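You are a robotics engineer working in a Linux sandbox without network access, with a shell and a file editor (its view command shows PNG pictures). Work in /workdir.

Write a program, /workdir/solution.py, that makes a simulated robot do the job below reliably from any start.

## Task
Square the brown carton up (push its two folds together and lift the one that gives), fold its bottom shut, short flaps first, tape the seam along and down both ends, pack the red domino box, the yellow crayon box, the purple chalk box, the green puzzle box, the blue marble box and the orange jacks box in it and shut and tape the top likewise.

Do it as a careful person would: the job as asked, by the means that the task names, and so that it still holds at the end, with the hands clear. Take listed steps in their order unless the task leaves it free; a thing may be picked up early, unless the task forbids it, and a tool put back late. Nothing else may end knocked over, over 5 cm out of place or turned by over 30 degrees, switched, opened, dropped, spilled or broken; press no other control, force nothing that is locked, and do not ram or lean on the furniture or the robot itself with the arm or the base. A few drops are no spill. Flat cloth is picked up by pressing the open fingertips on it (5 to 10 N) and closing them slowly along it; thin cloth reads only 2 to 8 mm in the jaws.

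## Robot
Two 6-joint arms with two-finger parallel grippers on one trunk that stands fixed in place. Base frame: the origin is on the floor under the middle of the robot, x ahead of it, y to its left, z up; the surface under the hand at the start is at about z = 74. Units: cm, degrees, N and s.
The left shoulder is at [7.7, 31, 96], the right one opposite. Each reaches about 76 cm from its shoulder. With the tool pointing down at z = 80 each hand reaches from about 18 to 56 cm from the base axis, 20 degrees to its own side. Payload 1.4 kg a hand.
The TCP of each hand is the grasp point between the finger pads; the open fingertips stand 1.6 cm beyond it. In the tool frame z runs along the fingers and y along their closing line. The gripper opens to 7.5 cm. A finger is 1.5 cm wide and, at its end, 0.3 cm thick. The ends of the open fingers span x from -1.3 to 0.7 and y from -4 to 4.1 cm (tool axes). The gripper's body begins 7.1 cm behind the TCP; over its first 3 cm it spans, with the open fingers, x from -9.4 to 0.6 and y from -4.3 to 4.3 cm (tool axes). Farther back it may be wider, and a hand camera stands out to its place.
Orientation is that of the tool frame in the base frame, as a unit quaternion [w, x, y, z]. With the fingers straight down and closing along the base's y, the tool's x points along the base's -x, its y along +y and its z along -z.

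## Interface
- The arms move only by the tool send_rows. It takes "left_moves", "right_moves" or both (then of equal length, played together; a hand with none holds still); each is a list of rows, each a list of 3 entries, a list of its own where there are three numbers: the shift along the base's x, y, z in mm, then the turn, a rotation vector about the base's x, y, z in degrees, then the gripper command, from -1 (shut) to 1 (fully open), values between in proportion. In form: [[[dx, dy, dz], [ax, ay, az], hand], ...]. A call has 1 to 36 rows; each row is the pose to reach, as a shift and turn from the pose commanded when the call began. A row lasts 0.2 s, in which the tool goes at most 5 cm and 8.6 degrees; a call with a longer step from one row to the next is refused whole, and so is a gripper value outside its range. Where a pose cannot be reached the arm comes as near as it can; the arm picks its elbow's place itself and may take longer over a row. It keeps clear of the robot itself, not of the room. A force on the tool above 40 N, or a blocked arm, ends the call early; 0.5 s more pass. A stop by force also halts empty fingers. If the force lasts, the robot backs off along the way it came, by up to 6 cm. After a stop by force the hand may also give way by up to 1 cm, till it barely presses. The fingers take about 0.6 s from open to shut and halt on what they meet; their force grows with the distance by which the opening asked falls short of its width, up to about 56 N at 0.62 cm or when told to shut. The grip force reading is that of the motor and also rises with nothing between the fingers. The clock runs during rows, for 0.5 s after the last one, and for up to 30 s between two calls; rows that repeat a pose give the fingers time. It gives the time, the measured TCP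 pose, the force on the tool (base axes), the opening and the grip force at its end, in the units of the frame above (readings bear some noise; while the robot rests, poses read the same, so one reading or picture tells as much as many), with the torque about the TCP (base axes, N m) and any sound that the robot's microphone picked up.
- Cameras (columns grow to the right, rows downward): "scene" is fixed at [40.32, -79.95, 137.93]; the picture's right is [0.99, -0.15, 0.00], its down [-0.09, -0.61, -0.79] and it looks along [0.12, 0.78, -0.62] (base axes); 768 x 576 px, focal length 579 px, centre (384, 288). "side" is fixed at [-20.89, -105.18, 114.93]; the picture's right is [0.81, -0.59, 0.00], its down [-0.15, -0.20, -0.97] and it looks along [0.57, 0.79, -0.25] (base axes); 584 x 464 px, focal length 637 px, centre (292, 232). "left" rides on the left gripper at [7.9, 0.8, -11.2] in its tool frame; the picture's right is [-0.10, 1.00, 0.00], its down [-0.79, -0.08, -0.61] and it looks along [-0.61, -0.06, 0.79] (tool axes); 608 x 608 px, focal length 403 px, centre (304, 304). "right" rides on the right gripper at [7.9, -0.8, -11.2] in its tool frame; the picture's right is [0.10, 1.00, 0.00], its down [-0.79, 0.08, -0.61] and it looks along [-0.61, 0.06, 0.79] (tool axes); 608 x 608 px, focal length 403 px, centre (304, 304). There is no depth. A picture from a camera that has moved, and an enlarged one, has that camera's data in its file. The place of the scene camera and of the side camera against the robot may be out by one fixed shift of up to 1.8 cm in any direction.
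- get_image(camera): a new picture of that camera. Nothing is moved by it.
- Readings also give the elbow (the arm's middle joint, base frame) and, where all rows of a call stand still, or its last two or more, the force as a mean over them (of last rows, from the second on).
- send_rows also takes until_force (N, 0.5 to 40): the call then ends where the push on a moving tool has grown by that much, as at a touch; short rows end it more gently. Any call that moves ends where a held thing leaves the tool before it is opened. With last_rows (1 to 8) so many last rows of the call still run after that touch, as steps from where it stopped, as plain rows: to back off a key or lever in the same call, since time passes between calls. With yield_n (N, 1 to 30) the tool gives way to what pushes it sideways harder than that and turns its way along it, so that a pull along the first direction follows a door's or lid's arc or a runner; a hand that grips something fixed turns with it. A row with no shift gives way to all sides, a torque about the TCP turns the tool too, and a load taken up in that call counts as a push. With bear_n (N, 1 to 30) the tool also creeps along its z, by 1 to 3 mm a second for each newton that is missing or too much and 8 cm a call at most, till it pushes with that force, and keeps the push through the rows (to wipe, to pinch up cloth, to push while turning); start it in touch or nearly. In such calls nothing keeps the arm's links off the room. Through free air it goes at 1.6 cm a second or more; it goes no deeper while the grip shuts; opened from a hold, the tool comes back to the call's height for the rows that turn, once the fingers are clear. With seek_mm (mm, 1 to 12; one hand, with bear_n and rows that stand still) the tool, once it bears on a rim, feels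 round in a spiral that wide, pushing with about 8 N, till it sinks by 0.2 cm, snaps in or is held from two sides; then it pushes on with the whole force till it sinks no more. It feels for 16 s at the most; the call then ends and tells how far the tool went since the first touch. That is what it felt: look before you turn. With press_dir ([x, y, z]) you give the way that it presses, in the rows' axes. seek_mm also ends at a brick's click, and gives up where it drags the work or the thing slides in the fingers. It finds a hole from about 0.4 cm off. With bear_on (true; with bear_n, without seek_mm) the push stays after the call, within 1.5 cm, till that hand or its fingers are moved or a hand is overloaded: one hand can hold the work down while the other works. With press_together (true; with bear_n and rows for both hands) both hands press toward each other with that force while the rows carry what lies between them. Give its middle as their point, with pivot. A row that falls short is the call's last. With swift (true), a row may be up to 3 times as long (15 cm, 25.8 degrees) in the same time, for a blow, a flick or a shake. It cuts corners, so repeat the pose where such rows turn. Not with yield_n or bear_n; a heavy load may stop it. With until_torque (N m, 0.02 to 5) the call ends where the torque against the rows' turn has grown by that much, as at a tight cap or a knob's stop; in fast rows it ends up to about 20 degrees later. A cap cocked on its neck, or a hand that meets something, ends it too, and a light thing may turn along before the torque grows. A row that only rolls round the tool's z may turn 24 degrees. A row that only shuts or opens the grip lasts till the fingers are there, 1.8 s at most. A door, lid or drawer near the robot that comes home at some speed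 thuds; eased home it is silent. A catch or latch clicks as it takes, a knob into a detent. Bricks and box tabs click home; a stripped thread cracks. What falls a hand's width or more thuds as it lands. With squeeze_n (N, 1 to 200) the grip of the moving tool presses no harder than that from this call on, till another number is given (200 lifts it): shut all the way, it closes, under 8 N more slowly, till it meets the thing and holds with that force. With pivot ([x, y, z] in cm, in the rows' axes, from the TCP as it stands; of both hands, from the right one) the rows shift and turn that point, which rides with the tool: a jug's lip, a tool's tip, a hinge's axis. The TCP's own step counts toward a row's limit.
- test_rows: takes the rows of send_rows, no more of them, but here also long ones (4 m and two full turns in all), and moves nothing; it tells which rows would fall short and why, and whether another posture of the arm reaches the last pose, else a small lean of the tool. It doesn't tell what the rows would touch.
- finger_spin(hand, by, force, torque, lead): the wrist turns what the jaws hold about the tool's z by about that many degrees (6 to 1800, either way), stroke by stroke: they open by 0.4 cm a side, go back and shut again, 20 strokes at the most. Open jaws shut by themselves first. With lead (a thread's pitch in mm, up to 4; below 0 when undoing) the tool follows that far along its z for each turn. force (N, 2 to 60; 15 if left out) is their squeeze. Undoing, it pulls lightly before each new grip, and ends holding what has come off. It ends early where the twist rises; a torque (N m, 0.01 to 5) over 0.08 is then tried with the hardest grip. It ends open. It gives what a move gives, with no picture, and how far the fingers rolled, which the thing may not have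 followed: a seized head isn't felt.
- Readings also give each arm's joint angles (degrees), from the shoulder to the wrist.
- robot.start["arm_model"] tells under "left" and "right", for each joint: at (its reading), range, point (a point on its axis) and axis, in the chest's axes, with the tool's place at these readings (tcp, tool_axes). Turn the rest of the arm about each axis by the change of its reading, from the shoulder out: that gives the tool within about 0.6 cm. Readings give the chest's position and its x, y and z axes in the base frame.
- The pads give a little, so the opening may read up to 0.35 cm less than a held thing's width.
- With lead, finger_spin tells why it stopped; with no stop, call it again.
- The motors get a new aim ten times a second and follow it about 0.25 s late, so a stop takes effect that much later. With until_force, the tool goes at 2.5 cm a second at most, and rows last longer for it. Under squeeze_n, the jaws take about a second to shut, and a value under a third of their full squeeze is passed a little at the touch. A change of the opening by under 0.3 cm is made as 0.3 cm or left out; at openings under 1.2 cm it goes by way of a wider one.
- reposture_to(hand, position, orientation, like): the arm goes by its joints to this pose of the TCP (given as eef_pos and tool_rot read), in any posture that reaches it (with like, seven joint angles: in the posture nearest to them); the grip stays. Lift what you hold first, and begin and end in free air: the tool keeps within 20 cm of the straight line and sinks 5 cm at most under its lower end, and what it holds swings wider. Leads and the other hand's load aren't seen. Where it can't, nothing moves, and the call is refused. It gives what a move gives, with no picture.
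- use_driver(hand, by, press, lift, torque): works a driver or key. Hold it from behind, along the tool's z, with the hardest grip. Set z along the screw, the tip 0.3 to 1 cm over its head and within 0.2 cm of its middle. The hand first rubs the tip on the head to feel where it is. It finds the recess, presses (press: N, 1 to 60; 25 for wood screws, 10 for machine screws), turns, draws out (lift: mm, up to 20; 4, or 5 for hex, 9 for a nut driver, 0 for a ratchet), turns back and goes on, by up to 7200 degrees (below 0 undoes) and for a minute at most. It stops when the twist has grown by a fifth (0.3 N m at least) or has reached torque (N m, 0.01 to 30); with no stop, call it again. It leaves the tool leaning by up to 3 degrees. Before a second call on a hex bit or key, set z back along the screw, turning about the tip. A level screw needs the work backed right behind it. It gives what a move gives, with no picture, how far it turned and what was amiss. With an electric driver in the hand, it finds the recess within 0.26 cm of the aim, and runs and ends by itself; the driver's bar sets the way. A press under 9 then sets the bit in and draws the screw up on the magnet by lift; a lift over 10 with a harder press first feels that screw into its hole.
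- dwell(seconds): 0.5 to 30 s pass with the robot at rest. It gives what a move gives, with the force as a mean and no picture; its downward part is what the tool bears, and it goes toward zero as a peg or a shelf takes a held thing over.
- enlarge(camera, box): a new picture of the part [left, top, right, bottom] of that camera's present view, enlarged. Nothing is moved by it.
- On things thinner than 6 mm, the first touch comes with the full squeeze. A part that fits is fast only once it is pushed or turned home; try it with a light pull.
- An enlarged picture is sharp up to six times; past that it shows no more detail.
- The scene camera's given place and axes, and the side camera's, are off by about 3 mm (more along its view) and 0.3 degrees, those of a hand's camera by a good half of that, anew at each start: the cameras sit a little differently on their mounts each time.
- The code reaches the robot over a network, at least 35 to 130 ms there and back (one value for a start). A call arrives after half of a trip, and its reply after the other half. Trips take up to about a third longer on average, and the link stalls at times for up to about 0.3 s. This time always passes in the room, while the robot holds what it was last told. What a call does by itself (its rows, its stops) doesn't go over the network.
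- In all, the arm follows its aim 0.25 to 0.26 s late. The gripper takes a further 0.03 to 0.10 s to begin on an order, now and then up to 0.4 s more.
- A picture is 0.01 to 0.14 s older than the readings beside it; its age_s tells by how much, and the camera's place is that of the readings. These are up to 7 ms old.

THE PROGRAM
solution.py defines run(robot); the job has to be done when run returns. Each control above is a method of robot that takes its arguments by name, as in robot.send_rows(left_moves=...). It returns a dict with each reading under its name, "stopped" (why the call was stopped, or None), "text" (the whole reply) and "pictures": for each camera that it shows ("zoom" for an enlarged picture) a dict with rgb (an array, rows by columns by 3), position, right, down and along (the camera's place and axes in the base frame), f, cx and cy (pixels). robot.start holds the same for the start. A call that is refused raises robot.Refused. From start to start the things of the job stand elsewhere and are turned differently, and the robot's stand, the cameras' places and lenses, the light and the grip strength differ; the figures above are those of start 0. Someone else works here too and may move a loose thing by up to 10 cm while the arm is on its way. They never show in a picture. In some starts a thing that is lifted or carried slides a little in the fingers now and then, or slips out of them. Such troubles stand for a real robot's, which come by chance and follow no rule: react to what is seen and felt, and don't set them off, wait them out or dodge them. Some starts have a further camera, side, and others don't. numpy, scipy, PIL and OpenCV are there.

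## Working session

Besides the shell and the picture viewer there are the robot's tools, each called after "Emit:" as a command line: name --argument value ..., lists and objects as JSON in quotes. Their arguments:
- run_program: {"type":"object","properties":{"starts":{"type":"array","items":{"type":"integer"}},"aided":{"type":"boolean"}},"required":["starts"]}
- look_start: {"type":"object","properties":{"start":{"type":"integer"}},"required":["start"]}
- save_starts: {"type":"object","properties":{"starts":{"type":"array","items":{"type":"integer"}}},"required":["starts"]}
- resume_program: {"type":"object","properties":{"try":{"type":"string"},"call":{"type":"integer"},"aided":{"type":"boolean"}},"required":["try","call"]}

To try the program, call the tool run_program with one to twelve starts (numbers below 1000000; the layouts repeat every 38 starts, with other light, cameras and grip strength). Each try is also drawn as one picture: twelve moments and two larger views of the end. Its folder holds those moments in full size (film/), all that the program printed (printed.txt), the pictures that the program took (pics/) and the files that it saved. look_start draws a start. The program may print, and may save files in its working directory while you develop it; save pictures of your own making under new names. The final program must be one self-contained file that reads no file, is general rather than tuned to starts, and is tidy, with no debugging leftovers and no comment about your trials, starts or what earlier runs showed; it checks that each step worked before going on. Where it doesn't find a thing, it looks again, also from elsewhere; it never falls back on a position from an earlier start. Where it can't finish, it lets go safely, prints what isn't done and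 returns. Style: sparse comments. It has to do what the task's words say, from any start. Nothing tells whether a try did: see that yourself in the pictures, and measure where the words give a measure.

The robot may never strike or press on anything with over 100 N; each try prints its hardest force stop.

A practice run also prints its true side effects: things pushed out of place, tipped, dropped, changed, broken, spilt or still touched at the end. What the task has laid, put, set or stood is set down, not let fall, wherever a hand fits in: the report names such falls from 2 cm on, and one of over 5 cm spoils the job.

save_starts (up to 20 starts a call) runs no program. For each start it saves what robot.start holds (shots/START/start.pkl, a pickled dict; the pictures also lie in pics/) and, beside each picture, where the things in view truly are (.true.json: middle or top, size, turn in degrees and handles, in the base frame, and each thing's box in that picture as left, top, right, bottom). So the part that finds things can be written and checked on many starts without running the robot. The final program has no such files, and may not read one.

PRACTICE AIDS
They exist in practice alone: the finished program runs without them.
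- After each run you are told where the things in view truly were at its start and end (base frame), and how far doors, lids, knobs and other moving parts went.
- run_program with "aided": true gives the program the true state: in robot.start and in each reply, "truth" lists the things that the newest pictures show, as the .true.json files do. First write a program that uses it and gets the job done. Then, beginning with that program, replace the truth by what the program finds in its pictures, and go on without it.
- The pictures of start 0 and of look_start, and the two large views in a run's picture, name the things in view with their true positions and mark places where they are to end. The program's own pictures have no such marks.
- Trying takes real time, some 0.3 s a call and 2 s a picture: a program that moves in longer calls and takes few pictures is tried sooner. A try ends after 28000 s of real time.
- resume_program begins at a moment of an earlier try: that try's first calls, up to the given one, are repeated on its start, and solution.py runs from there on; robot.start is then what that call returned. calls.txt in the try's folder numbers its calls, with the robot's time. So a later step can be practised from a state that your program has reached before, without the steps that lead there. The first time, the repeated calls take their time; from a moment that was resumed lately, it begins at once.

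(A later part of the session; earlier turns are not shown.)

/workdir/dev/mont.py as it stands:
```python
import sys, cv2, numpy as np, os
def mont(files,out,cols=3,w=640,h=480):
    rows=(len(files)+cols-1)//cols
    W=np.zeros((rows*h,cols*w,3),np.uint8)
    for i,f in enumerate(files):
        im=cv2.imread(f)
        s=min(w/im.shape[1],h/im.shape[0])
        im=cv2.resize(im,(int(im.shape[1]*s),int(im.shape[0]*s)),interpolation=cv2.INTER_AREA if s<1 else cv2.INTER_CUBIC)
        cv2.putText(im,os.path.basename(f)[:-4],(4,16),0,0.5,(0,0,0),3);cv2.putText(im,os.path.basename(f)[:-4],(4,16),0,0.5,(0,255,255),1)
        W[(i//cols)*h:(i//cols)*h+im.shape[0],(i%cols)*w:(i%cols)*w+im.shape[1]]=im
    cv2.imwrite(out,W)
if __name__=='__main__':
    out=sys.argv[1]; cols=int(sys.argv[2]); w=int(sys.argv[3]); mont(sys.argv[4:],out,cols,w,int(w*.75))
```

```bash
cd /workdir; ls runs/102_start10 | grep tape_half | grep png; python3 dev/mont.py pics/a.png 2 600 $(ls runs/102_start10/*tape_half_right.png | head -4); sed -n 10,36p runs/102_start10/log.txt | cut -c1-220
```

```text
s056_tape_half_right.png
s064_tape_half_right.png
s072_tape_half_right.png
s085_tape_half_right.png
s118_tape_half_right.png
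s196_tape_half_right.png
s232_tape_half_right.png
CHECKPOINT square call 171 t 266.3 real 213
  see stand:2066>set_on_end:2058 (43.0,-13.0,-90)->(42.9,-12.5,-87) r-90 w90 n379 sh0.94 sc0.67 v1 | [35.5, -12.8, 86.1] yaw -87.0 tilt 90 wall 88.9 
CHECKPOINT stand call 191 t 302.7 real 240
  see fold_and_tape:2300>fold_short_flaps:2108 (42.9,-12.5,-87)->(42.9,-12.5,-87) r-90 w90 n276 sh0.86 sc0.49 v1 | [35.5, -12.9, 86.1] yaw -87.0 tilt 90 wall 88.9 lbf=64 rbf=65
  see fold_and_tape:2302>fold_far_flap:2203 (42.9,-12.5,-87)->(42.9,-12.5,-87) r-90 w90 n277 sh0.88 sc0.51 v1 | [35.5, -13.1, 86.1] yaw -87.0 tilt 90 wall 90.3 bbf=75 lbf=89 rbf=89
  see fold_and_tape:2302>fold_far_flap:2214 (42.9,-12.5,-87)->(41.8,-12.3,-85) r-90 w90 n278 sh0.85 sc0.46 v1 | [34.4, -13.0, 86.1] yaw -85.0 tilt 90 wall 89.1 bbf=90 lbf=90 rbf=90
  see fold_and_tape:2304>fold_near_flap:2247 (41.8,-12.3,-85)->(43.6,-12.1,-85) r-90 w90 n483 sh0.75 sc0.40 v2 | [36.2, -12.7, 86.1] yaw -85.0 tilt 91 wall 88.5 bbf=90 fbf=90 lbf=90 rbf=90
  held [-0.1 -0.  -0.2  0.1 -1.5 -1.7] mid [ 46.3 -38.4  99.2] tilt 89 ([46.2, -38.0, 98.8], 90)
  held [ 0.   0.1  0.1  0.7  0.6 -0.7] mid [ 46.3 -41.  109.5] tilt 91 ([46.3, -40.4, 109.1], 92)
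  see fold_and_tape:2306>tape_half:2278 (43.6,-12.1,-85)->(44.0,-12.1,-85) r-90 w90 n459 sh0.56 sc0.25 v2 | [36.7, -12.7, 86.1] yaw -85.0 tilt 91 wall 88.5 bbf=90 fbf=90 lbf=90 rbf=90
  tape [ 0.8 14.8] rips 8 True
  held [-0.1 -0.  -0.2  0.2 -1.3 -1.6] mid [ 46.7 -38.4  99.1] tilt 89 ([46.6, -38.1, 98.7], 90)
  held [ 0.   0.1  0.2  0.7  1.3 -1. ] mid [ 46.8 -41.  109.7] tilt 92 ([46.8, -40.4, 109.4], 92)
  see fold_and_tape:2306>tape_half:2278 (44.0,-12.1,-85)->(44.1,-12.1,-85) r-90 w90 n455 sh0.58 sc0.22 v2 | [36.8, -12.7, 86.1] yaw -85.0 tilt 91 wall 88.5 bbf=90 fbf=90 lbf=90 rbf=90
  tape [ 0.8 14.8] rips 8 True
  held [-0.3  0.  -0.3  0.5 -1.2 -1.8] mid [ 46.7 -38.4  98.9] tilt 89 ([46.6, -38.0, 98.6], 90)
  held [ 0.1  0.1  0.1  0.5  0.7 -1.1] mid [ 46.7 -41.2 109.7] tilt 91 ([46.7, -40.6, 109.4], 92)
  see fold_and_tape:2306>tape_half:2278 (44.1,-12.1,-85)->(44.1,-12.1,-85) r-90 w90 n460 sh0.59 sc0.24 v2 | [36.8, -12.7, 86.1] yaw -85.0 tilt 91 wall 88.5 bbf=90 fbf=90 lbf=90 rbf=90
  tape [ 0.8 14.8] rips 9 True
  !! FAIL fold_and_tape:2306>tape_half:2282 the tape does not stick
  see g:2652>recover:2410 (44.1,-12.1,-85)->(43.7,-12.4,-86) r-90 w90 n882 sh0.66 sc0.32 v3 | [36.3, -12.8, 86.1] yaw -86.0 tilt 90 wall 88.5 bbf=90 fbf=90 lbf=90 rbf=90
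  held [-0.1  0.  -0.2  0.2 -1.4 -1.8] mid [ 45.5 -38.6  99. ] tilt 89 ([45.4, -38.3, 98.7], 90)
  held [ 0.1  0.1  0.2  0.8  1.1 -1.1] mid [ 45.4 -41.3 109.9] tilt 92 ([45.4, -40.7, 109.6], 92)
  see fold_and_tape:2306>tape_half:2278 (43.6,-12.3,-87)->(43.9,-12.3,-88) r-90 w90 n458 sh0.55 sc0.20 v2 | [36.9, -12.7, 86.1] yaw -86.0 tilt 90 wall 88.5 bbf=90 fbf=90 lbf=90 rbf=90
  tape [ 6.3 15.8] rips 8 True
  see tape_half:2281>let_up:2287 (43.9,-12.3,-88)->(43.7,-11.6,-86) r-90 w90 n879 sh0.68 sc0.30 v3 | [36.3, -12.2, 86.1] yaw -85.0 tilt 90 wall 88.5 bbf=90 fbf=90 lbf=90 rbf=90
CHECKPOINT half call 577 t 832.4 real 842
```

View /workdir/pics/a.png

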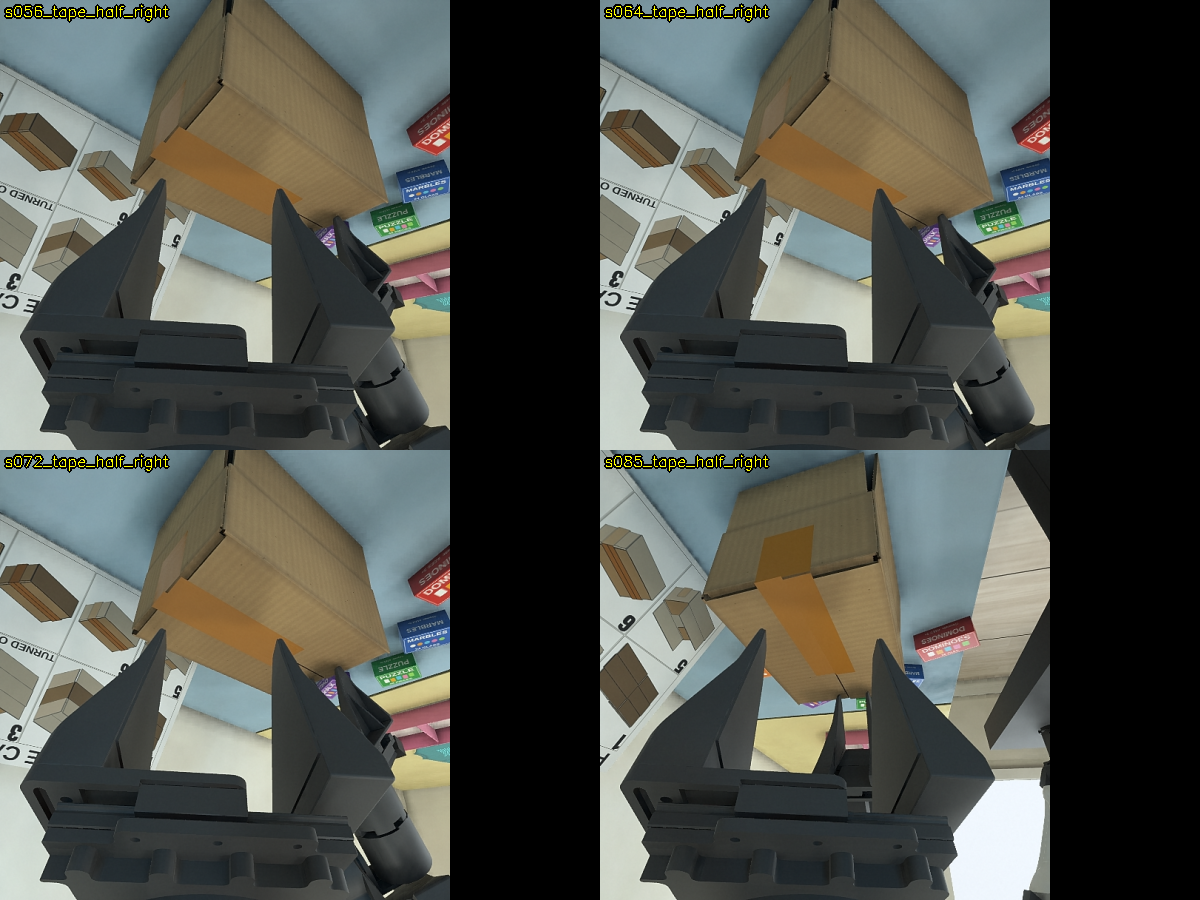

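```bash
cd /workdir; cat src2/f_look.py
```

```text
# ---------------------------------------------------------------- finding things

# the colour that gives a thing away, its height and the size of its patch
MARKS = {"carton": ("card", 0.5, 20), "gun": ("tape", 4, 8), **{c: (c, 0.7 * s[2], 4) for c, s in TOYS.items()}}
BENCH = np.array([(x, y, TABLE + 2) for x in (32, 44, 56) for y in range(-50, 40, 12)], float)


class Lookout:
    """Knows where the things are."""

    def __init__(self, robot):
        self.bot = Bot(robot)
        self.things, self.held, self.table_views, self.zones = self.bot.obstacles, {}, [], []
        self.table = self.gun_home = None

    def where(self, name):
        return self.things[name][1]

    def corners(self, name):
        shape, T = self.things[name]
        return apply(T, shape.corners)

    def glance(self, hand, target, away=34.0, side=None, steep=65):
        """A view of the target from the hand's camera, or None if the arm cannot get one."""
        bot, arm, choices = self.bot, self.bot.arm[hand], []
        home = unit((arm.base - target) * (1, 1, 0) if side is None else side)
        for rise, bearing, far in product((75, 60, 45, 33), (0, -35, 35), (1, 1.3)):
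            side = rot(Z, bearing) @ home
            T = watching(target, target + far * away * (side * cosd(rise) + Z * sind(rise)), side)
            q, margin = arm.ik(T)
            if margin > 5 and bot.room(hand, q) > 4:
                choices.append((abs(rise - steep) + abs(bearing) / 3 + 50 * far, T))
        if not choices:
            return None
        bot.travel(hand, min(choices, key=lambda c: c[0])[1])
        return bot.view(hand)

    def patches(self, view, name):
        """Where the view shows the thing's colour, other than on what is known."""
        others = [(s, T) for n, (s, T) in self.things.items() if n in ("gun", "sign") and n != name]
        return [p for p in spots(view, *MARKS[name], 4) if all(s.clearance(apply(inv(T), p + 2 * Z)) >= 1 for s, T in others)
                and (name == "carton" or self.table is None or self.table.inset([p]) > (-4 if name in TOYS else -12))]

    def scan(self, view, name, shapes):
        """The best sighting of the thing among the patches of its colour, or None."""
        reach, found = 2 + MARKS[name][2] / 3, []
        view.cover(TRUNK, 0.5)
        for p, shape, yaw in product(self.patches(view, name), shapes, range(0, 180 if name in TOYS else 360, 90)):
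            seen = locate([view], shape, placed(*p[:2], yaw), reach + 2 * (shape in FALLEN_GUNS), 45)
            if self.table is None and name == "carton":
                # the camera's height is not yet known well
                seen = Sighting([view], shape, seen.T, move=floated, doubt=(3, 3, 30, 0.3))
                seen.T[2, 3] = TABLE
            if seen.sure and (name != "gun" or seen.shown > 0.65):
                found.append(seen)
        return max(found, key=lambda s: s.merit, default=None)

    def sweep(self, hands, near):
        """Views of the table: the scene camera's, then the hands', nearest first."""
        self.bot.stand_back(BENCH if near is None else near + 6 * np.vstack([np.eye(3), -np.eye(3)[:2]]))
        yield self.bot.view("scene", vec(46, 8, TABLE) if near is None else near, 32)
        yield self.bot.view("scene")
        targets = [(h, vec(x, y * self.bot.arm[h].side, TABLE)) for h in hands for y in (15, 55, 35, -5, 72) for x in (42, 62)]
        if near is not None:
            targets = [(hands[0], near)] + sorted(targets, key=lambda t: np.linalg.norm(t[1] - near))
        for hand, target in targets:
            self.bot.stand_back(target[None], [OTHER[hand]])
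            view = self.bot.idle([hand]) and self.glance(hand, target)
            if view:
                yield view

    def search(self, name, shapes, hands=HANDS):
        near, tried = self.where(name)[:3, 3] if name in self.things else None, []
        self.bot.jaws(**{h: 0 for h in self.bot.idle() if h not in self.held}, rows=2)
        for view in self.sweep(hands, near):
            seen = self.scan(view, name, shapes)
            for p in self.patches(view, name)[:2] if view.camera in HANDS else []:
                if not seen and all(np.linalg.norm(p - q) > 6 for q in tried):
                    tried.append(p)
                    closer = self.glance(view.camera, p + 4 * Z, 40)
                    seen = closer and self.scan(closer, name, shapes)
            if seen:
                self.things[name] = seen.shape, seen.T
                return
        raise Failure(f"the {name} is not to be found")

    def see_carton(self, shapes=None, guess=None, reach=1.5, turn=5.0, free=(), views=()):
        """Finds the carton near the guess, in the likeliest of these shapes. The free hands may go and look."""
        bot = self.bot
        shapes, guess = shapes or [self.things["carton"][0]], self.where("carton") if guess is None else guess
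        middle = guess[:3, 3] + shapes[0].middle * Z
        bot.stand_back(apply(guess, shapes[0].corners[::3]), free)
        views = [bot.view("scene", middle, 21 + reach), *views]

        def best(reach, turn):
            return max((locate(views, shape, guess, reach, turn) for shape in shapes), key=lambda s: s.merit)

        seen = best(reach, turn)
        if not seen.sure or seen.share < 0.8 or seen.doubt > 0.15:
            idle = [h for h in bot.idle() if all(v.camera != h for v in views)]
            views += filter(None, (self.glance(h, middle, 40) if h in free else bot.view(h) for h in idle))
            seen = best(reach, turn)
        if not seen.fair or seen.merit < 0.8:
            views[0] = bot.view("scene", middle, 36)
            near, far = best(reach, turn), best(14, 60)
            if far.fair and (not seen.fair or far.merit > near.merit + 0.1):
                seen = far
        expect(seen.fair, "the carton is not to be seen as it should be")
        self.things["carton"] = seen.shape, seen.T
        return views

    def calibrate(self):
        """Takes the flat carton as a target, to learn where the hands and the cameras truly are."""
        bot = self.bot

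        def fit(view):
            view.cover(TRUNK, 0.5)
            spread = resect(view, FLAT, T, 2 if view.camera == "scene" else 6)
            view.shrink()
            return view, spread

        for _ in range(3):
            self.search("carton", [FLAT])
            bot.stand_back(self.corners("carton")[::3])
            T = self.where("carton")
            fits = [fit(bot.view("scene", T[:3, 3], 26))]
            sign = locate([bot.view("scene")], SIGN, pose(T[:3, 3] + 24 * X), 26, 45)
            if sign.sure:
                self.things["sign"] = SIGN, sign.T
            for hand in HANDS:
                for U in viewpoints(bot, hand, T[:3, 3], 8):
                    bot.make_way(hand, U)
                    bot.travel(hand, U)
                    fits.append(fit(bot.view(hand)))
                bot.stand_back(self.corners("carton")[::3], [hand])
            fits.append(fit(bot.view("scene", T[:3, 3], 26)))
            views, fits = [v for v, _ in fits], [(v, cov) for v, cov in fits if cov is not None]
            expect(len(fits) > 3, "the cameras do not show the carton where it was found")
            T, misfit = adjust(bot, fits, T)
            good = [v.camera for (v, _), m in zip(fits, misfit) if m < 6]
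            if good.count("scene") == 2 and min(good.count(h) for h in HANDS) >= 5:
                break
        else:
            raise Failure("the cameras and the arms do not agree")
        for h, arm in bot.arm.items():
            arm.goal, arm.turning = bot.read(h), bot.joints(h)
        for view in views:
            view.T = bot.lens(view)
        self.things["carton"], self.table_views = (FLAT, T), views[::2]

    def survey(self):
        bot = self.bot
        bot.stand_back(BENCH)
        whole, close = bot.view("scene"), bot.view("scene", vec(48, 14, TABLE), 30)
        if "sign" in self.things:
            self.things["sign"] = SIGN, locate([whole], SIGN, self.where("sign"), 4, 4).T
        right = [v for v in (self.glance("right", vec(x, y, TABLE), 40) for x, y in ((58, -58), (38, -62))) if v]
        left = [v for v in (self.glance("left", vec(x, 20, TABLE), 40) for x in (54, 38)) if v]
        self.table = bot.table = Tabletop(self.table_views + [whole] + right + left)
        for name, views in [("gun", right + [whole])] + [(colour, [close, *left, whole]) for colour in TOYS]:
            shape = GUN if name == "gun" else toy(name, TOYS[name])
            seen = max(filter(None, (self.scan(v, name, [shape]) for v in views)), key=lambda s: s.evidence, default=None)
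            if seen:
                self.things[name] = shape, seen.T
            else:
                self.search(name, [shape], HANDS[::-1] if name == "gun" else HANDS)
        self.gun_home = self.where("gun")
```

```bash
cd /workdir; cat src2/g_hand.py
```

```text
# ---------------------------------------------------------------- handling

POSTURES = np.array([aim(leaning(rot(Z, way) @ X, lean), rot(Z, spin) @ X) for lean in (0, 15, 30, 45, 60)
                     for way in range(0, 360 if lean else 1, 30) for spin in range(5, 365, 30)])
TOY_SQUEEZE, TOY_WEIGHT, GUN_WEIGHT = 18, 1.2, 4.5


def both(function, *args, **options):
    return {h: function(h, *args, **options) for h in HANDS}


def each(value):
    return {h: value for h in HANDS}


def backed(T, by=1.0):
    """The pose from which a grip is approached."""
    return shifted(T, by * (4.5 * Z - 3.5 * T[:3, 2]))


def toy_grip(size, flip, lean, along, depth):
    """The tool's pose in a toy's frame; the fingers lean away from the camera's side, and reach depth below its top."""
    R = rot(Z, flip) @ aim(leaning(X, lean), -X)
    corner = vec(0.7 if lean > 0 else -1.3, 0, 1.6)
    p = reaching((along, 0, 0), R, vec(-0.3, 0, 1.2))[:3, 3] * (1, 1, 0)
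    return pose(p + Z * (max(size[2] - depth, 0.4) - (R @ corner)[2]), R)


class Handler(Lookout):
    """Takes things, puts them down and slides the carton."""

    def clearance(self, pts, but=()):
        """How far the points keep from the things."""
        near = [(s, T) for name, (s, T) in self.things.items()
                if name not in but and np.linalg.norm(pts - T[:3, 3], axis=1).min() < (12 if name in TOYS else 40)]
        return min([s.clearance(apply(inv(T), pts)).min() for s, T in near], default=9.0)

    def in_the_way(self, shape, T):
        """Whether a thing at this pose lies where the carton needs room."""
        return any(zone.outside(apply(T, shape.rows[:, 0])).min() < 0 for zone in self.zones)

    def ease(self, hand, T, opening, but=()):
        """How well the hand can come to this grip: at least 0 if it can, and 1 with room to spare."""
        arm, stations = self.bot.arm[hand], [T, backed(T, 0.4), backed(T)]
        reach = arm.margin(T, stations[2]) - 2
        if reach < 0:
            return reach - 9
        pts = np.vstack([apply(U, outline(opening)) for U in stations[:2]])
        body = pts[np.tile(outline(opening)[:, 2] < -3, 2)]
        ease = min(1.0, reach / 8, self.clearance(pts, but) - 0.25, body[:, 2].min() - TABLE - 1.5)
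        return ease if pts[:, 0].min() > TRUNK_FRONT + 5 else min(ease, arm.from_trunk(arm.ik(T)[0]) - 0.7)

    def take(self, hand, name, plan, squeeze, width, weight):
        """Grips a thing and lifts it a little. plan() gives the grip in its frame, the opening, and the grip's skew."""
        bot, arm = self.bot, self.bot.arm[hand]
        for _ in range(5):
            grip, opening, skew = plan()
            shape, T = self.things[name]
            bot.jaws(**{hand: opening}, rows=2)
            bot.make_way(hand, T @ skew @ grip)
            bot.travel(hand, backed(T @ skew @ grip))
            bot.settle(hand, tries=1)
            seen = locate([bot.view(hand)], shape, T, 1.5, 10)
            if not seen.sure:
                self.find(name)
                continue
            self.things[name] = shape, seen.T
            if gap(seen.T, T)[0] > 1.2 or gap(seen.T, T)[1] > 8:
                continue
            goal = seen.T @ skew @ grip
            bot.move(**{hand: backed(goal, 0.5)})
            bot.settle(hand, within=0.15)
            bot.move(**{hand: goal}, step=1.0)
            bot.settle(hand, within=0.3, tries=2 * int(bot.miss(hand)[2] < 1.5))
            if np.linalg.norm(bot.miss(hand)) < 0.9:
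                bot.jaws(**{hand: 0}, squeeze=squeeze, rows=7)
                if abs(bot.width(hand) - width + 0.1) < 0.5:
                    slid_by = inv(skew) @ inv(seen.T) @ bot.read(hand)
                    arm.carry(shape, shifted(grip, (slid_by[:3, 3] - grip[:3, 3]) * (1, 0, 1)), weight)
                    self.held[hand] = name, *self.things.pop(name), opening
                    bot.move(**{hand: shifted(goal, 3.5 * Z)}, step=1.2)
                    return
                bot.jaws(**{hand: opening})
            bot.move(**{hand: backed(goal)})
            self.find(name)
        raise Failure(f"the {name} cannot be gripped")

    def release(self, hand, T, opening):
        """Lowers what the hand holds till it rests at T, and opens."""
        bot, arm = self.bot, self.bot.arm[hand]
        goal = T @ arm.grip
        bot.move(**{hand: shifted(goal, 1.5 * Z)}, step=1.5)
        bot.settle(hand, tries=2)
        bot.move(**{hand: goal}, step=0.5)
        arm.weight = 0.0
        bot.press(**{hand: -1.0 * Z}, rows=3)
        bot.press(**{hand: 0 * Z}, rows=1)
        bot.jaws(**{hand: opening}, rows=4)
        name, shape, _, _ = self.held.pop(hand)
        self.things[name] = shape, T
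        arm.carry()

    def as_planned(self, name, grip, opening, skew=np.eye(4)):
        """A plan for taking a thing that holds as long as the thing stays as it is now."""
        shape, T = self.things[name]

        def plan():
            if self.things[name][0] is not shape or (np.array(gap(self.where(name), T)) > (2.5, 10)).any():
                raise Moved(f"the {name} has moved")
            return grip, opening, skew

        return plan

    def put(self, hand, T, opening, away=None):
        bot, arm = self.bot, self.bot.arm[hand]
        goal = T @ arm.grip
        bot.make_way(hand, goal)
        bot.travel(hand, shifted(goal, 4.5 * Z), step=2.5)
        self.release(hand, T, opening)
        bot.move(**{hand: backed(goal) if away is None else shifted(goal, away)}, step=1.5)

    def find(self, name):
        if name == "gun":
            self.search(name, [GUN, *FALLEN_GUNS], HANDS[::-1])
            return
        (a, b, c), before = TOYS[name], self.where(name)
        shapes = [toy(name, size) for size in ((a, b, c), (a, c, b), (b, c, a))]
        self.search(name, shapes, HANDS if before[1, 3] > 0 else HANDS[::-1])
        shape, T = self.things[name]
        self.things[name] = shape, slid(T, (0, 0, 180 * (T[:3, 0] @ before[:3, 0] < 0)))

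    def find_fallen(self, name):
        self.find(name)

    def let_go(self):
        """Eases off, sets down what the hands hold, and looks for what has slipped out of them."""
        bot, fallen = self.bot, []
        for hand, arm in bot.arm.items():
            if hand in self.held:
                bot.jaws(**{hand: 0})
                if bot.width(hand) < 1.0:
                    name, shape, _, _ = self.held.pop(hand)
                    T = bot.read(hand) @ inv(arm.grip)
                    self.things[name] = shape, placed(T[0, 3], T[1, 3], yaw_of(T))
                    fallen.append(name)
            if hand not in self.held:
                arm.carry()
                bot.jaws(**{hand: max(bot.width(hand), 3.0 * (bot.width(hand) > 0.1))})
            arm.goal, arm.trim = bot.read(hand), np.zeros(6)
            with suppress(Failure):
                bot.press(**{hand: 0 * Z})
        for hand in HANDS:
            bot.back_off(hand)
        for name in fallen:
            self.find_fallen(name)
        for hand, (_, _, T, opening) in list(self.held.items()):
            self.put(hand, T, opening)

    def toy_grips(self, hand, name):
        """Ways to grip the toy, the best first: their merit, the grip, the opening and the skew."""
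        (shape, T), found = self.things[name], []
        size, arm = shape.size, self.bot.arm[hand]
        for twist, tilt in ((0, 0), (12, 0), (-12, 0), (0, 9), (0, -9), (12, 9), (-12, 9), (12, -9), (-12, -9)):
            skew = pose(Z * 3 * sind(abs(tilt)), rot(Z, twist) @ rot(X, tilt))
            for flip, lean, along, depth in product((0, 180), (-15, 0, 15, 30, 42, 52), (0, -1, 1), (2.6, 1.6)):
                grip = toy_grip(size, flip, lean, along * (size[0] / 2 - 2.2), depth)
                if arm.margin(T @ skew @ grip) < 2:
                    continue
                for spare in (2.2, 1.3)[:1 + (twist == 0)]:
                    opening = min(7.5, size[1] + spare + abs(twist) / 20)
                    ease = self.ease(hand, T @ skew @ grip, opening, [name])
                    cost = abs(twist) / 30 + abs(tilt) / 20 + abs(lean) / 150 + 0.2 * abs(along) - 0.15 * (depth + spare)
                    if ease > -0.4:
                        found.append((min(ease, 0.7) * (1 if ease > 0 else 5) - cost, grip, opening, skew))
            if len(found) > 30 and max(f[0] for f in found) > 1:
                break
        return sorted(found, key=lambda f: -f[0])

    def poking(self, hand, points, but):
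        """The hand's poses, all turned alike, with a shut fingertip on each of the points; or None."""
        arm = self.bot.arm[hand]
        away = unit((np.mean(points, 0) - arm.base) * (1, 1, 0))
        for least, lean, spin in product((5, 0.5), (20, 32, 42, 50, 56, 62), (0, 80, -80)):
            R = aim(leaning(away, lean), rot(Z, spin) @ -away)
            poses = [reaching(p, R, vec(0.7 * cosd(spin), 0, 1.6)) for p in points]
            body = np.vstack([apply(T, outline(0.0)[outline(0.0)[:, 2] < -3]) for T in poses])
            if arm.margin(*poses, shifted(poses[0], 2.5 * Z)) > least:
                trunk = min(arm.from_trunk(arm.ik(T)[0]) for T in poses)
                if body[:, 2].min() > TABLE + 2 and self.clearance(body, but) > 0.8 and trunk > 1:
                    return poses
        return None

    def drag(self, paths, force):
        """Presses the fingertips down on something, and draws it along by their friction."""
        bot = self.bot
        bot.move(**{h: shifted(path[0], 1.3 * Z) for h, path in paths.items()})
        bot.settle(*paths, tries=1)
        bot.move(**{h: path[0] for h, path in paths.items()}, push={h: -force * Z for h in paths}, rows=4)
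        bot.move(**{h: path[1:] + path[-1:] for h, path in paths.items()}, step=0.9)
        lags = {h: -bot.miss(h) * (1, 1, 0) for h in paths}
        bot.move(**{h: shifted(path[-1], lags[h]) for h, path in paths.items()}, rows=3)
        bot.move(**{h: path[-1] for h, path in paths.items()}, rows=2)
        bot.move(**{h: shifted(path[-1], 4.5 * Z) for h, path in paths.items()}, push={h: 0 * Z for h in paths}, rows=5)

    def draw_near(self, name):
        """Drags a thing closer that lies beyond a grip, or a toy over onto its face if it stands on a narrow side."""
        bot, (shape, T) = self.bot, self.things[name]
        hand = min(HANDS, key=lambda h: np.linalg.norm(bot.arm[h].base - T[:3, 3]))
        home = unit((bot.arm[hand].base - T[:3, 3]) * (1, 1, 0))
        ways = [far * rot(Z, a) @ home for far in (9, 6) for a in (0, 25, -25, 50, -50)]
        if name in TOYS and shape.size != TOYS[name]:
            ways = [side * (shape.size[2] + 1) * T[:3, 1] for side in (1, -1)]
        way = max(ways, key=lambda d: min(2.0, *(self.clearance(self.corners(name) + t * d, [name]) for t in (0.5, 1))))
        top = T[:3, 3] + shape.corners[:, 2].max() * Z + (0.5 if name in TOYS else -2.2) * home
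        path = self.poking(hand, [top, top + way], [name])
        expect(path, f"the {name} is out of reach")
        bot.jaws(**{hand: 0}, rows=2)
        bot.make_way(hand, path[0])
        bot.travel(hand, shifted(path[0], 4 * Z + 3 * home))
        self.drag({hand: path}, 4 if name in TOYS else 9)
        self.things[name] = shape, shifted(T, way)
        self.find(name)

    def free_places(self, name, xs, ys, yaws, zones=(), shape=None):
        """Poses on the table for a thing, each with its distance from the others and from the zones."""
        rim, places = (shape or self.things[name][0]).rows[::2, 0], []
        for x, y, yaw in product(xs, ys, yaws):
            T = placed(x, y, yaw)
            pts = apply(T, rim)
            if self.table.inset(pts) > 1.0 and all(zone.outside(pts).min() > 0.7 for zone in zones):
                places.append((self.clearance(pts, [name]), T))
        return places

    def move_toy(self, name, places):
        """Brings a toy to the first of these places that a hand can serve."""
        for _ in range(4):
            options = sorted(((g[0] + 0.2 * (h == "left"), h, *g[1:]) for h in HANDS for g in self.toy_grips(h, name)),
                             key=lambda o: -o[0])[:40]
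            choice = next(((o, T) for least in (0.7, 0) for first in (options[:8], options[8:]) for T in places()
                           for o in first if self.ease(o[1], T @ o[2], o[3], [name]) >= least), None)
            if choice is None:
                self.draw_near(name)
                continue
            (_, hand, grip, opening, skew), target = choice
            plan = self.as_planned(name, grip, opening, skew)
            self.take(hand, name, plan, TOY_SQUEEZE, self.things[name][0].size[1], TOY_WEIGHT)
            return self.put(hand, target, opening)
        raise Failure(f"the {name} box cannot be moved")

    def approach(self, **poses):
        """Brings the hands near the carton, and makes sure that it is still where it was."""
        self.bot.make_way(*next(iter(poses.items())))
        for hand, T in poses.items():
            self.bot.travel(hand, T)
        shape, T = self.things["carton"]
        views = [self.bot.view("scene", T[:3, 3] + shape.middle * Z, 28)] + [self.bot.view(h) for h in poses]
        near, far = locate(views, shape, T, 1, 4), locate(views, shape, T, 10, 12)
        if far.fair and far.merit > near.merit - 0.05:
            if gap(T, far.T)[0] > 1.6 or gap(T, far.T)[1] > 5:
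                self.things["carton"] = shape, far.T
                raise Moved("the carton has moved")

    def lay_out(self, place):
        """Drags the flat carton to a place, with its length across the robot."""
        for _ in range(8):
            T = self.where("carton")
            turn = wrap(-90 - yaw_of(T))
            if np.linalg.norm(T[:2, 3] - place) < 2 and abs(turn) < 5:
                return
            frames = [blend(T, placed(*place, yaw_of(T) + np.clip(turn, -65, 65)), t) for t in np.linspace(0, 1, 7)]
            for bearing, ahead in ((125, 0), (100, 0), (145, 0), (100, 5), (90, 8)):
                way, off = frames[3][:3, :3].T @ rot(Z, bearing) @ X, ahead * T[0, :3] + 0.9 * Z
                paths = {h: self.poking(h, [apply(F, r * way + off) for F in frames], ["carton"])
                         for h, r in (("left", 10), ("right", -8.5))}
                if all(paths.values()):
                    break
            expect(all(paths.values()), "the hands cannot reach the carton")
            self.bot.jaws(left=0, right=0, rows=2)
            self.approach(**{h: shifted(path[0], 4.5 * Z) for h, path in paths.items()})
            self.drag(paths, 3.5)
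            self.things["carton"] = FLAT, frames[-1]
            self.see_carton(reach=3, turn=12, free=HANDS)
        raise Failure("the carton does not slide")

    def fingering(self, hand, frames, normal, half, height):
        """The hand's poses, one for each frame of the carton, with a fingertip on the middle of this face."""
        arm, top = self.bot.arm[hand], self.things["carton"][0].corners[:, 2].max()
        pts = outline(0.0) - FINGERTIP
        far = np.linalg.norm(pts, axis=1)
        middle = blend(frames[0], frames[-1], 0.5)
        choices = []
        for follow in (1.0, 0.5, 0.0)[:1 + 2 * (gap(frames[0], frames[-1])[1] > 10)]:
            poses, scores = [], []
            for T in frames:
                R = rot(Z, (1 - follow) * wrap(yaw_of(middle) - yaw_of(T))) @ POSTURES
                p = pts @ R.transpose(0, 2, 1)
                z = p[..., 2] + height
                out = -np.where((far < 2.5) & (z < top), p @ normal, 9).min(1)
                room = np.minimum(np.maximum(p @ normal + out[:, None], z - top), z)
                scores.append((room / np.minimum(far, 9).clip(1))[:, far > 2.5].min(1))
                poses.append((R, np.outer(half + out, normal) + height * Z))
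            for i, score in enumerate(np.min(scores, 0)):
                if score > 0.08:
                    choices.append((min(score, 0.4), [T @ reaching(p[i], R[i]) for T, (R, p) in zip(frames, poses)]))
        best = (-np.inf, None)
        for score, path in sorted(choices, key=lambda c: -c[0]):
            if 50 * score + 15 < best[0]:
                break
            above = shifted(path[0], 5 * Z + 2.5 * frames[0][:3, :3] @ normal)
            after = shifted(path[-1], 2.5 * frames[-1][:3, :3] @ normal)
            merit = 50 * score + min(15, arm.margin(path[0], path[-1])) - 3 * abs(path[0][2, 2] + 0.8)
            if merit > best[0] and arm.margin(above, *path) > 2:
                qs = [arm.ik(T)[0] for T in (above, *path, after)]
                room = min(self.clearance(apply(T, outline(0.0)), ["carton"]) for T in path)
                if np.abs(np.diff(qs, axis=0)).max() < 60 and min(map(arm.from_trunk, qs)) > 1:
                    best = max(best, (merit + 10 * min(0, room - 1), path), key=lambda b: b[0])
        return best[1]

    def clamp(self, normal, goal):
        """One stroke: presses the fingertips on two opposite faces and takes the carton to the goal."""
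        bot, (shape, T) = self.bot, self.things["carton"]
        half = (vec(LONG, WIDE, 0) + BOARD) @ np.abs(normal)
        count = 1 + int(np.ceil(max(gap(T, goal)[1] / 23, gap(T, goal)[0] / 12, 1)))
        frames = [blend(T, goal, t) for t in np.linspace(0, 1, count)]
        normals = {"left": normal, "right": -normal}
        paths = {h: self.fingering(h, frames, n, half, shape.middle - 0.7) for h, n in normals.items()}
        if not all(paths.values()):
            return False

        def outward(hand, i):
            return frames[i][:3, :3] @ normals[hand]

        def hands(i, out, up=0.0):
            return {h: shifted(paths[h][i], out * outward(h, i) + up * Z) for h in HANDS}

        def squeeze(i):
            push = {h: -force * outward(h, i) for h in HANDS}
            share = min(bot.arm[h].strength(paths[h][i], 1.3 * push[h]) for h in HANDS)
            return {h: share * push[h] for h in HANDS}

        force = 5 if shape.limp else (3.5 + 0.3 * half) * (1.3 if shape.roll == 90 else 1)
        bot.jaws(left=0, right=0, rows=2)
        self.approach(**hands(0, 2.5, 5))
        bot.move(**hands(0, 1.5), step=1.5)
        bot.settle(*HANDS)
        bot.move(**hands(0, 0), push=squeeze(0), rows=6)
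        out, i = np.mean([bot.miss(h) @ outward(h, 0) for h in HANDS]), 0
        stations = [(k, 1.0) for k in range(1, count - 1)] + [(count - 1, t) for t in (0.5, 0.8, 1.0)]
        for i, t in stations if abs(out) < 1.3 else []:
            lag = {h: -bot.miss(h) * (1, 1, 0) * (i == count - 1 and t > 0.5) for h in HANDS}
            goals = {h: blend(hands(i - 1, out, 0.8)[h], U, t) for h, U in hands(i, out, 0.8).items()}
            self.things["carton"] = shape, blend(frames[i - 1], frames[i], t)
            bot.move(**{h: shifted(U, lag[h]) for h, U in goals.items()}, step=1.0, turn=4,
                     push={h: (1 - t) * squeeze(i - 1)[h] + t * squeeze(i)[h] for h in HANDS})
        bot.move(**hands(i, out + 0.5), push=each(0 * Z), rows=5)
        bot.move(**{h: [hands(i, 2.5)[h], hands(i, 2.5, 5)[h]] for h in HANDS}, step=1.5)
        self.see_carton(reach=3, turn=12, free=HANDS)
        return True

    def slide(self, place, half_turn=False, within=(1.5, 4.0)):
        """Slides the carton to a place, with its length across the robot."""
        shape, T = self.things["carton"]
        turn = (120 - yaw_of(T)) % 360 - 30 if half_turn else wrap(-90 - yaw_of(T), 180)
        for count in range(10):
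            T = self.where("carton")
            slack = 1 + 0.4 * np.clip(count - 3 * half_turn, 0, 3)
            if np.linalg.norm(T[:2, 3] - place) < slack * within[0] and abs(turn) < slack * within[1]:
                self.things["carton"] = shape, T if T[1, 0] < 0 else slid(T, (0, 0, 180))
                return
            strokes = []
            for normal, most in product((X, -X, Y, -Y)[:4 if shape.roll % 180 else 2], (46, 32, 18)):
                bearing = wrap(yaw_of(T) + atand(normal[1], normal[0]) - 90)
                step = np.clip(bearing + turn, -most, most) - bearing
                if abs(bearing) < 62 and (abs(turn - step) < max(abs(turn) - 8, 0.1) or abs(turn) < within[1]):
                    strokes.append((abs(turn - step) + abs(bearing) / 10, normal, step))
            strokes.sort(key=lambda s: s[0])
            goals = [(n, placed(*(T[:2, 3] + t * (place - T[:2, 3])), yaw_of(T) + step))
                     for t in (1, 0.5) for _, n, step in strokes]
            expect(any(self.clamp(*g) for g in goals), "the hands cannot reach round the carton")
            turn -= wrap(yaw_of(self.where("carton")) - yaw_of(T))
        raise Failure("the carton does not slide")
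```

```bash
cd /workdir; sed -n '/CHECKPOINT stand/,$p' runs/102_start18/log.txt | cut -c1-230 | head -40; ls runs/102_start18 | grep png | tail -32 | tr '\n' ' '
```

```text
CHECKPOINT stand call 173 t 266.7 real 210
  see fold_and_tape:2300>fold_short_flaps:2108 (43.3,-12.7,-89)->(43.3,-13.0,-87) r-90 w90 n265 sh0.85 sc0.49 v1 | [34.5, -12.9, 86.1] yaw -87.0 tilt 90 wall 88.5 lbf=65 rbf=62
  !! STOP fold_and_tape:2302>fold_far_flap:2201 stopped in row 10 (left hand): the arm was blocked; the commanded pose is now the measured one
  !! FAIL fold_and_tape:2302>fold_far_flap:2201 stopped in row 10 (left hand): the arm was blocked; the commanded pose is now the measured one
  see g:2652>recover:2410 (43.3,-13.0,-87)->(42.7,-12.0,-84) r-90 w90 n875 sh0.59 sc0.43 v3 | [33.9, -12.7, 86.1] yaw -83.0 tilt 90 wall 90.6 bbf=31 lbf=86 rbf=84
  !! FAIL fold_and_tape:2302>fold_far_flap:2196 the fingers have missed the far flap's end
  see g:2652>recover:2410 (42.7,-12.2,-84)->(43.0,-14.8,-89) r-90 w90 n841 sh0.63 sc0.44 v3 | [34.2, -15.0, 86.1] yaw -88.0 tilt 90 wall 90.6 bbf=31 lbf=86 rbf=84
  !! FAIL fold_and_tape:2302>fold_far_flap:2196 the fingers have missed the far flap's end
  see g:2652>recover:2410 (43.0,-14.8,-89)->(43.3,-15.1,-90) r-90 w90 n897 sh0.64 sc0.47 v3 | [34.5, -14.8, 86.1] yaw -90.0 tilt 90 wall 90.6 bbf=31 lbf=86 rbf=84
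  !! FAIL fold_and_tape:2302>fold_far_flap:2196 the fingers have missed the far flap's end
  see g:2652>recover:2410 (43.3,-15.1,-90)->(43.4,-17.7,-95) r-90 w90 n825 sh0.61 sc0.44 v3 | [34.6, -17.0, 86.1] yaw -94.0 tilt 90 wall 90.6 bbf=31 lbf=86 rbf=84
  see slide:1609>clamp:1587 (43.0,-13.0,-90)->(43.9,-13.2,-90) r-90 w90 n899 sh0.60 sc0.40 v3 | [35.1, -13.1, 86.1] yaw -89.0 tilt 90 wall 90.6 bbf=31 lbf=86 rbf=84
  !! FAIL fold_and_tape:2302>fold_far_flap:2196 the fingers have missed the far flap's end
ABORT Failure("the fingers have missed the far flap's end") [('main', 2666), ('_persisting', 2658), ('persist', 2425), ('g', 2652), ('fold_and_tape', 2302), ('fold_far_flap', 2196), ('expect', 38)]
  TRUE abort [35.3, -13.0, 86.1] yaw -90.0 tilt 90 wall 90.6 bbf=31 lbf=86 rbf=84
s044_see_carton_scene.png s045_see_carton_scene.png s046_see_carton_left.png s047_see_carton_right.png s048_approach_scene.png s049_approach_left.png s050_approach_right.png s051_see_carton_scene.png s052_see_carton_left.png s053_see_carton_right.png s054_approach_scene.png s055_approach_left.png s056_approach_right.png s057_see_carton_scene.png s058_see_carton_left.png s059_see_carton_right.png s060_approach_scene.png s061_approach_left.png s062_approach_right.png s063_see_carton_scene.png s064_see_carton_left.png s065_see_carton_right.png s066_approach_scene.png s067_approach_left.png s068_approach_right.png s069_see_carton_scene.png s070_see_carton_left.png s071_see_carton_right.png s072_approach_scene.png s073_approach_left.png s074_approach_right.png s075_abort_snap.png 
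```

```bash
cd /workdir; cd runs/102_start18; python3 ../../dev/mont.py ../../pics/a.png 3 500 s045*.png s046*.png s048*.png s049*.png s054*.png s055*.png; cd ../..; sed -n 250,275p runs/102_start18/trace.txt | cut -c1-260; cat exp/dev2.py | head -150
```

```text
# ---- development helpers
import json, pickle, time, os, traceback
np.set_printoptions(precision=2, suppress=True, linewidth=200)
_LOG = open('log.txt', 'a'); _TR = open('trace.txt', 'a'); _JL = open('joints.pk', 'ab'); DRY = False; _J = [None]; _N = [0]; _T = {}; _T0 = time.time()
def log(*a):
    print(*a, file=_LOG, flush=True)
def origin(skip=()):
    skip=(*skip,'creep')
    fs = [f for f in traceback.extract_stack() if f.filename.endswith('solution.py') and not f.name.startswith(('_', '<', 'origin')) and f.name not in skip]
    return '>'.join(f'{f.name}:{f.lineno}' for f in fs[-2:])
class Counter:
    def __init__(self, robot, n=0):
        self._r, self.n, self.start, self.Refused = robot, n, robot.start, robot.Refused
    def __getattr__(self, name):
        f = getattr(self._r, name)
        def g(**k):
            self.n += 1; r = f(**k)
            if not DRY and name in ('send_rows', 'dwell') and _J[0]:
                b = _J[0].bot; old, b.last = b.last, r
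                pickle.dump((self.n, name, k, {h: (a.nominal.ik(a.sent)[0], b.joints(h), a.way.copy(), a.trim.copy(), a.push.copy(), a.weight, r[h+"_contact_force"], r["stopped"]) for h, a in b.arm.items()}), _JL); _JL.flush(); b.last = old
            if r.get('truth') and r.get('pictures'): _T.update({t['name']: dict(t, n=self.n) for t in r['truth']})
            return r
        return g
class _P(pickle.Pickler):
    def persistent_id(self, o):
        if isinstance(o, type) and globals().get(o.__name__) is o and o.__module__ == Bot.__module__: return o.__name__
        if isinstance(o, Counter): return 'robot'
class _U(pickle.Unpickler):
    def persistent_load(self, k): return self.robot if k == 'robot' else globals()[k]
def checkpoint(j, name):
    if DRY: log('#', name); return
    with open(name + '.ck', 'wb') as f: _P(f).dump((j.bot.robot.n, _N[0], j))
    log(f'CHECKPOINT {name} call {j.bot.robot.n} t {j.bot.last["clock"]} real {time.time()-_T0:.0f}')
def begin(robot, ck=None):
    rob = Counter(robot)
    if ck is None: _J[0] = Job(rob)
    else:
        u = _U(open('/workdir/runs/' + ck + '.ck', 'rb')); u.robot = rob; rob.n, _N[0], _J[0] = u.load()
        for a in _J[0].bot.arm.values(): a.__dict__.setdefault('lag', np.array([-STICTION, STICTION]))
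    return _J[0]
def fresh(): return {k: t for k, t in _T.items() if t['n'] >= _J[0].bot.robot.n - 3}
def flaps(T): return {''.join(w[0] for w in k.split()[2:]): t['now'] for k, t in T.items() if k.startswith('brown carton') and 'now' in t}
def cshort(T=None):
    T = fresh() if T is None else T; f = flaps(T); c = T.get('brown carton'); w = f.get('lw', f.get('rw', 180 - f['bw'] if 'bw' in f else None))
    return (f"{c['centre']} yaw {c['yaw']} tilt {c['tilt']}" if c else '-') + f' wall {w} ' + ' '.join(f'{k}={v:.0f}' for k, v in sorted(f.items()) if k.endswith('f') and abs(v) > 2)
def keep(v, tag):
    _N[0] += 1; name = f's{_N[0]:03d}_{tag}_{v.camera}'; cv2.imwrite(name + '.png', v.raw[..., ::-1]); j = _J[0]
    with open(name + '.pk', 'wb') as f: _P(f).dump(dict(T=v.T, f=v.f, c=v.centre, free=np.packbits(v.free > .5), gains=j.bot.gains.get(v.camera), things={k: t for k, t in j.things.items()}, truth=fresh(), camera=v.camera))
_view = Bot.view
def _viewed(self, camera, around=None, radius=0.0, picture=None):
    picture = picture or self.picture(camera, around, radius); v = _view(self, camera, picture=picture); v.raw = picture['rgb']
    if not DRY: keep(v, origin(('view', 'glance', 'sweep', 'snap')).split('>')[-1].split(':')[0])
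    return v
Bot.view = _viewed
def snap(tag='', cam='side', around=None, r=24):
    j = _J[0]; b = j.bot
    if DRY: return
    if cam == 'side' and not hasattr(b, 'side'):
        try: b.side = b.robot.get_image(camera='side')['pictures']['side']
        except Exception: b.side = None
    if cam == 'side' and b.side is None: cam = 'scene'
    around = j.where('carton')[:3, 3] + 11 * Z if around is None else np.asarray(around, float)
    if cam == 'side':
        old, b.scene = b.scene, b.side; whole = View(b.side, camera_pose(b.side)); b.scene = old
        H, W = whole.free.shape; s = whole.f * r / np.linalg.norm(around - whole.T[:3, 3]); uv = whole.project(around)
        p = b.robot.enlarge(camera='side', box=[int(c) for c in (max(0, uv[0] - s * 4 / 3), max(0, uv[1] - s), min(W, uv[0] + s * 4 / 3), min(H, uv[1] + s))])['pictures']['zoom']
    else: p = b.picture(cam, around, r)
    _N[0] += 1; cv2.imwrite(f's{_N[0]:03d}_{tag}_snap.png', p['rgb'][..., ::-1]); log('  TRUE', tag, cshort())
def brief(tag, hands=HANDS):
    b = _J[0].bot; log(f"  {tag} " + ' | '.join(f"{h[0]} {b.tip(h).round(1)} e{b.miss(h).round(1)} w{b.width(h)}" for h in hands))
def show(T): return f'({T[0,3]:.1f},{T[1,3]:.1f},{yaw_of(T):.0f})'
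_send = Bot.send
def _sent(self, rows, opening=None, **o):
    why = _send(self, rows, opening, **o)
    if not DRY:
        print(self.robot.n, origin(('play', 'move', 'press')), *[f"{h[0]} {self.tip(h).round(1)} e{self.miss(h).round(1)} r{gap(self.read(h), self.goal(h))[1]:.0f} w{self.width(h)}" + (f" p{self.arm[h].push.round(0)}" if np.any(self.arm[h].push) else '') for h in HANDS if h in rows or np.any(self.arm[h].push)], *[l for l in self.last['text'].splitlines() if l.startswith('heard')], file=_TR, flush=True)
    if why: log('  !! STOP', origin(('play', 'move', 'press', 'settle', 'travel')), why[:130])
    return why
Bot.send = _sent
_play = Bot.play
def _played(self, poses, push=None, **o):
    for h, path in poses.items():
        ms = [self.arm[h].ik(T) for T in path]; i = int(np.argmin([m[1] for m in ms]))
        if ms[i][1] < -1: log('  !! REACH', origin(('play', 'move', 'press', 'settle')), h, path[i][:3, 3], ms[i][0].round(0), round(ms[i][1], 1))
    return _play(self, poses, push, **o)
Bot.play = _played
_see = Lookout.see_carton
def _seen(self, shapes=None, guess=None, *a, **k):
    g = self.where('carton') if guess is None else guess; views = _see(self, shapes, guess, *a, **k); sh, T = self.things['carton']
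    if not DRY:
        s = Sighting(views, sh, T, (.2,)); log(f'  see {origin(("see_carton",))} {show(g)}->{show(T)} r{sh.roll} w{sh.wall} n{s.count} sh{s.share:.2f} sc{s.score:.2f} v{len(views)} |', cshort())
    return views
Lookout.see_carton = _seen
_adjust = adjust
def adjust(bot, fits, T):
    U, m = _adjust(bot, fits, T); log('  cal', ''.join(v.camera[0] for v, _ in fits), m.round(0).astype(int), show(U), bot.arm['left'].offset.round(1), bot.arm['right'].offset.round(1)); return U, m
def true_of(name):
    return next((t for k, t in _T.items() if k.startswith(name if name != 'gun' else 'red tape gun') and (name == 'gun' or k.endswith('box'))), None)
def report(j):
    out = []
    for k, (s, T) in j.things.items():
        t = true_of(k) if k in TOYS or k == 'gun' else None
        if t and k == 'gun': T = T @ pose((-4.0, -.8, 0))
        out.append(f'{k}{show(T)}' + (f'e{(T[:2,3]-t["centre"][:2]).round(1)}{wrap(yaw_of(T)-t["yaw"],180):.0f}' if t else ''))
    log('  ', ' '.join(out))
_Failure_init = Failure.__init__
def _failing(self, *a):
    _Failure_init(self, *a); log('  !! FAIL', origin(('expect', 'play', 'move', 'press', 'settle')), str(a[0])[:100] if a else '')
Failure.__init__ = _failing
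_run = run
def run(robot):
    try: main(robot)
    except Exception as e:
        log('ABORT', repr(e)[:200], [(f.name, f.lineno) for f in traceback.extract_tb(e.__traceback__)][1:])
        if not DRY and 'carton' in _J[0].things: snap('abort', r=30)
def watch(fn, every=1, split=0, r=24):
    """after each move made by the function fn: log the truth and keep a picture"""
    old = Bot.move; k = [0]
    def move(self, *a, **o):
        hands = [h for h in HANDS if h in o]; line = sys._getframe(1).f_lineno
        if sys._getframe(1).f_code.co_name != fn: return old(self, *a, **o)
        parts = [o]
        if split and all(isinstance(o[h], list) for h in hands): parts = [{**o, **{h: o[h][i] for h in hands}} for i in range(len(o[hands[0]]))]
        elif split and not any(isinstance(o[h], list) for h in hands) and any(np.any(self.arm[h].push) for h in hands):
            n = max(1, int(max(gap(self.goal(h), o[h])[0] for h in hands) / split)); parts = [{**o, **{h: blend(self.goal(h), o[h], (i + 1) / n) for h in hands}} for i in range(n)]
        for p in parts:
            old(self, *a, **p)
            if not DRY and any(np.any(self.arm[h].push) for h in HANDS):
                k[0] += 1
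                if k[0] % every == 0: snap(f'{fn}{line}', r=r); brief('    ')
    Bot.move = move
import sys
def watch2(fn, r=26, parts=3):
    """after each move made by fn (lists of waypoints in a few parts): log the truth and keep a picture"""
    old = Bot.move
    def move(self, *a, **o):
        if sys._getframe(1).f_code.co_name != fn or DRY: return old(self, *a, **o)
        hands = [h for h in HANDS if h in o]; n = max(len(o[h]) if isinstance(o[h], list) else 1 for h in hands)
        for ix in np.array_split(np.arange(n), min(parts, n)):
            old(self, *a, **{**o, **{h: [o[h][i] for i in ix] for h in hands if isinstance(o[h], list)}})
            snap(f'{fn}{sys._getframe(1).f_lineno}', r=r); brief('    ', hands)
    Bot.move = move

_tape_seen = Gunner.tape_seen
def _tseen(self, B, view):
    r = [6, 22] if DRY else _tape_seen(self, B, view); log('  tape', np.round(r, 1), 'rips', self.bot.heard.count('rip'), 'snap' in self.bot.heard); return r
Gunner.tape_seen = _tseen
_held = Gunner.see_gun_held
def _hseen(self):
```

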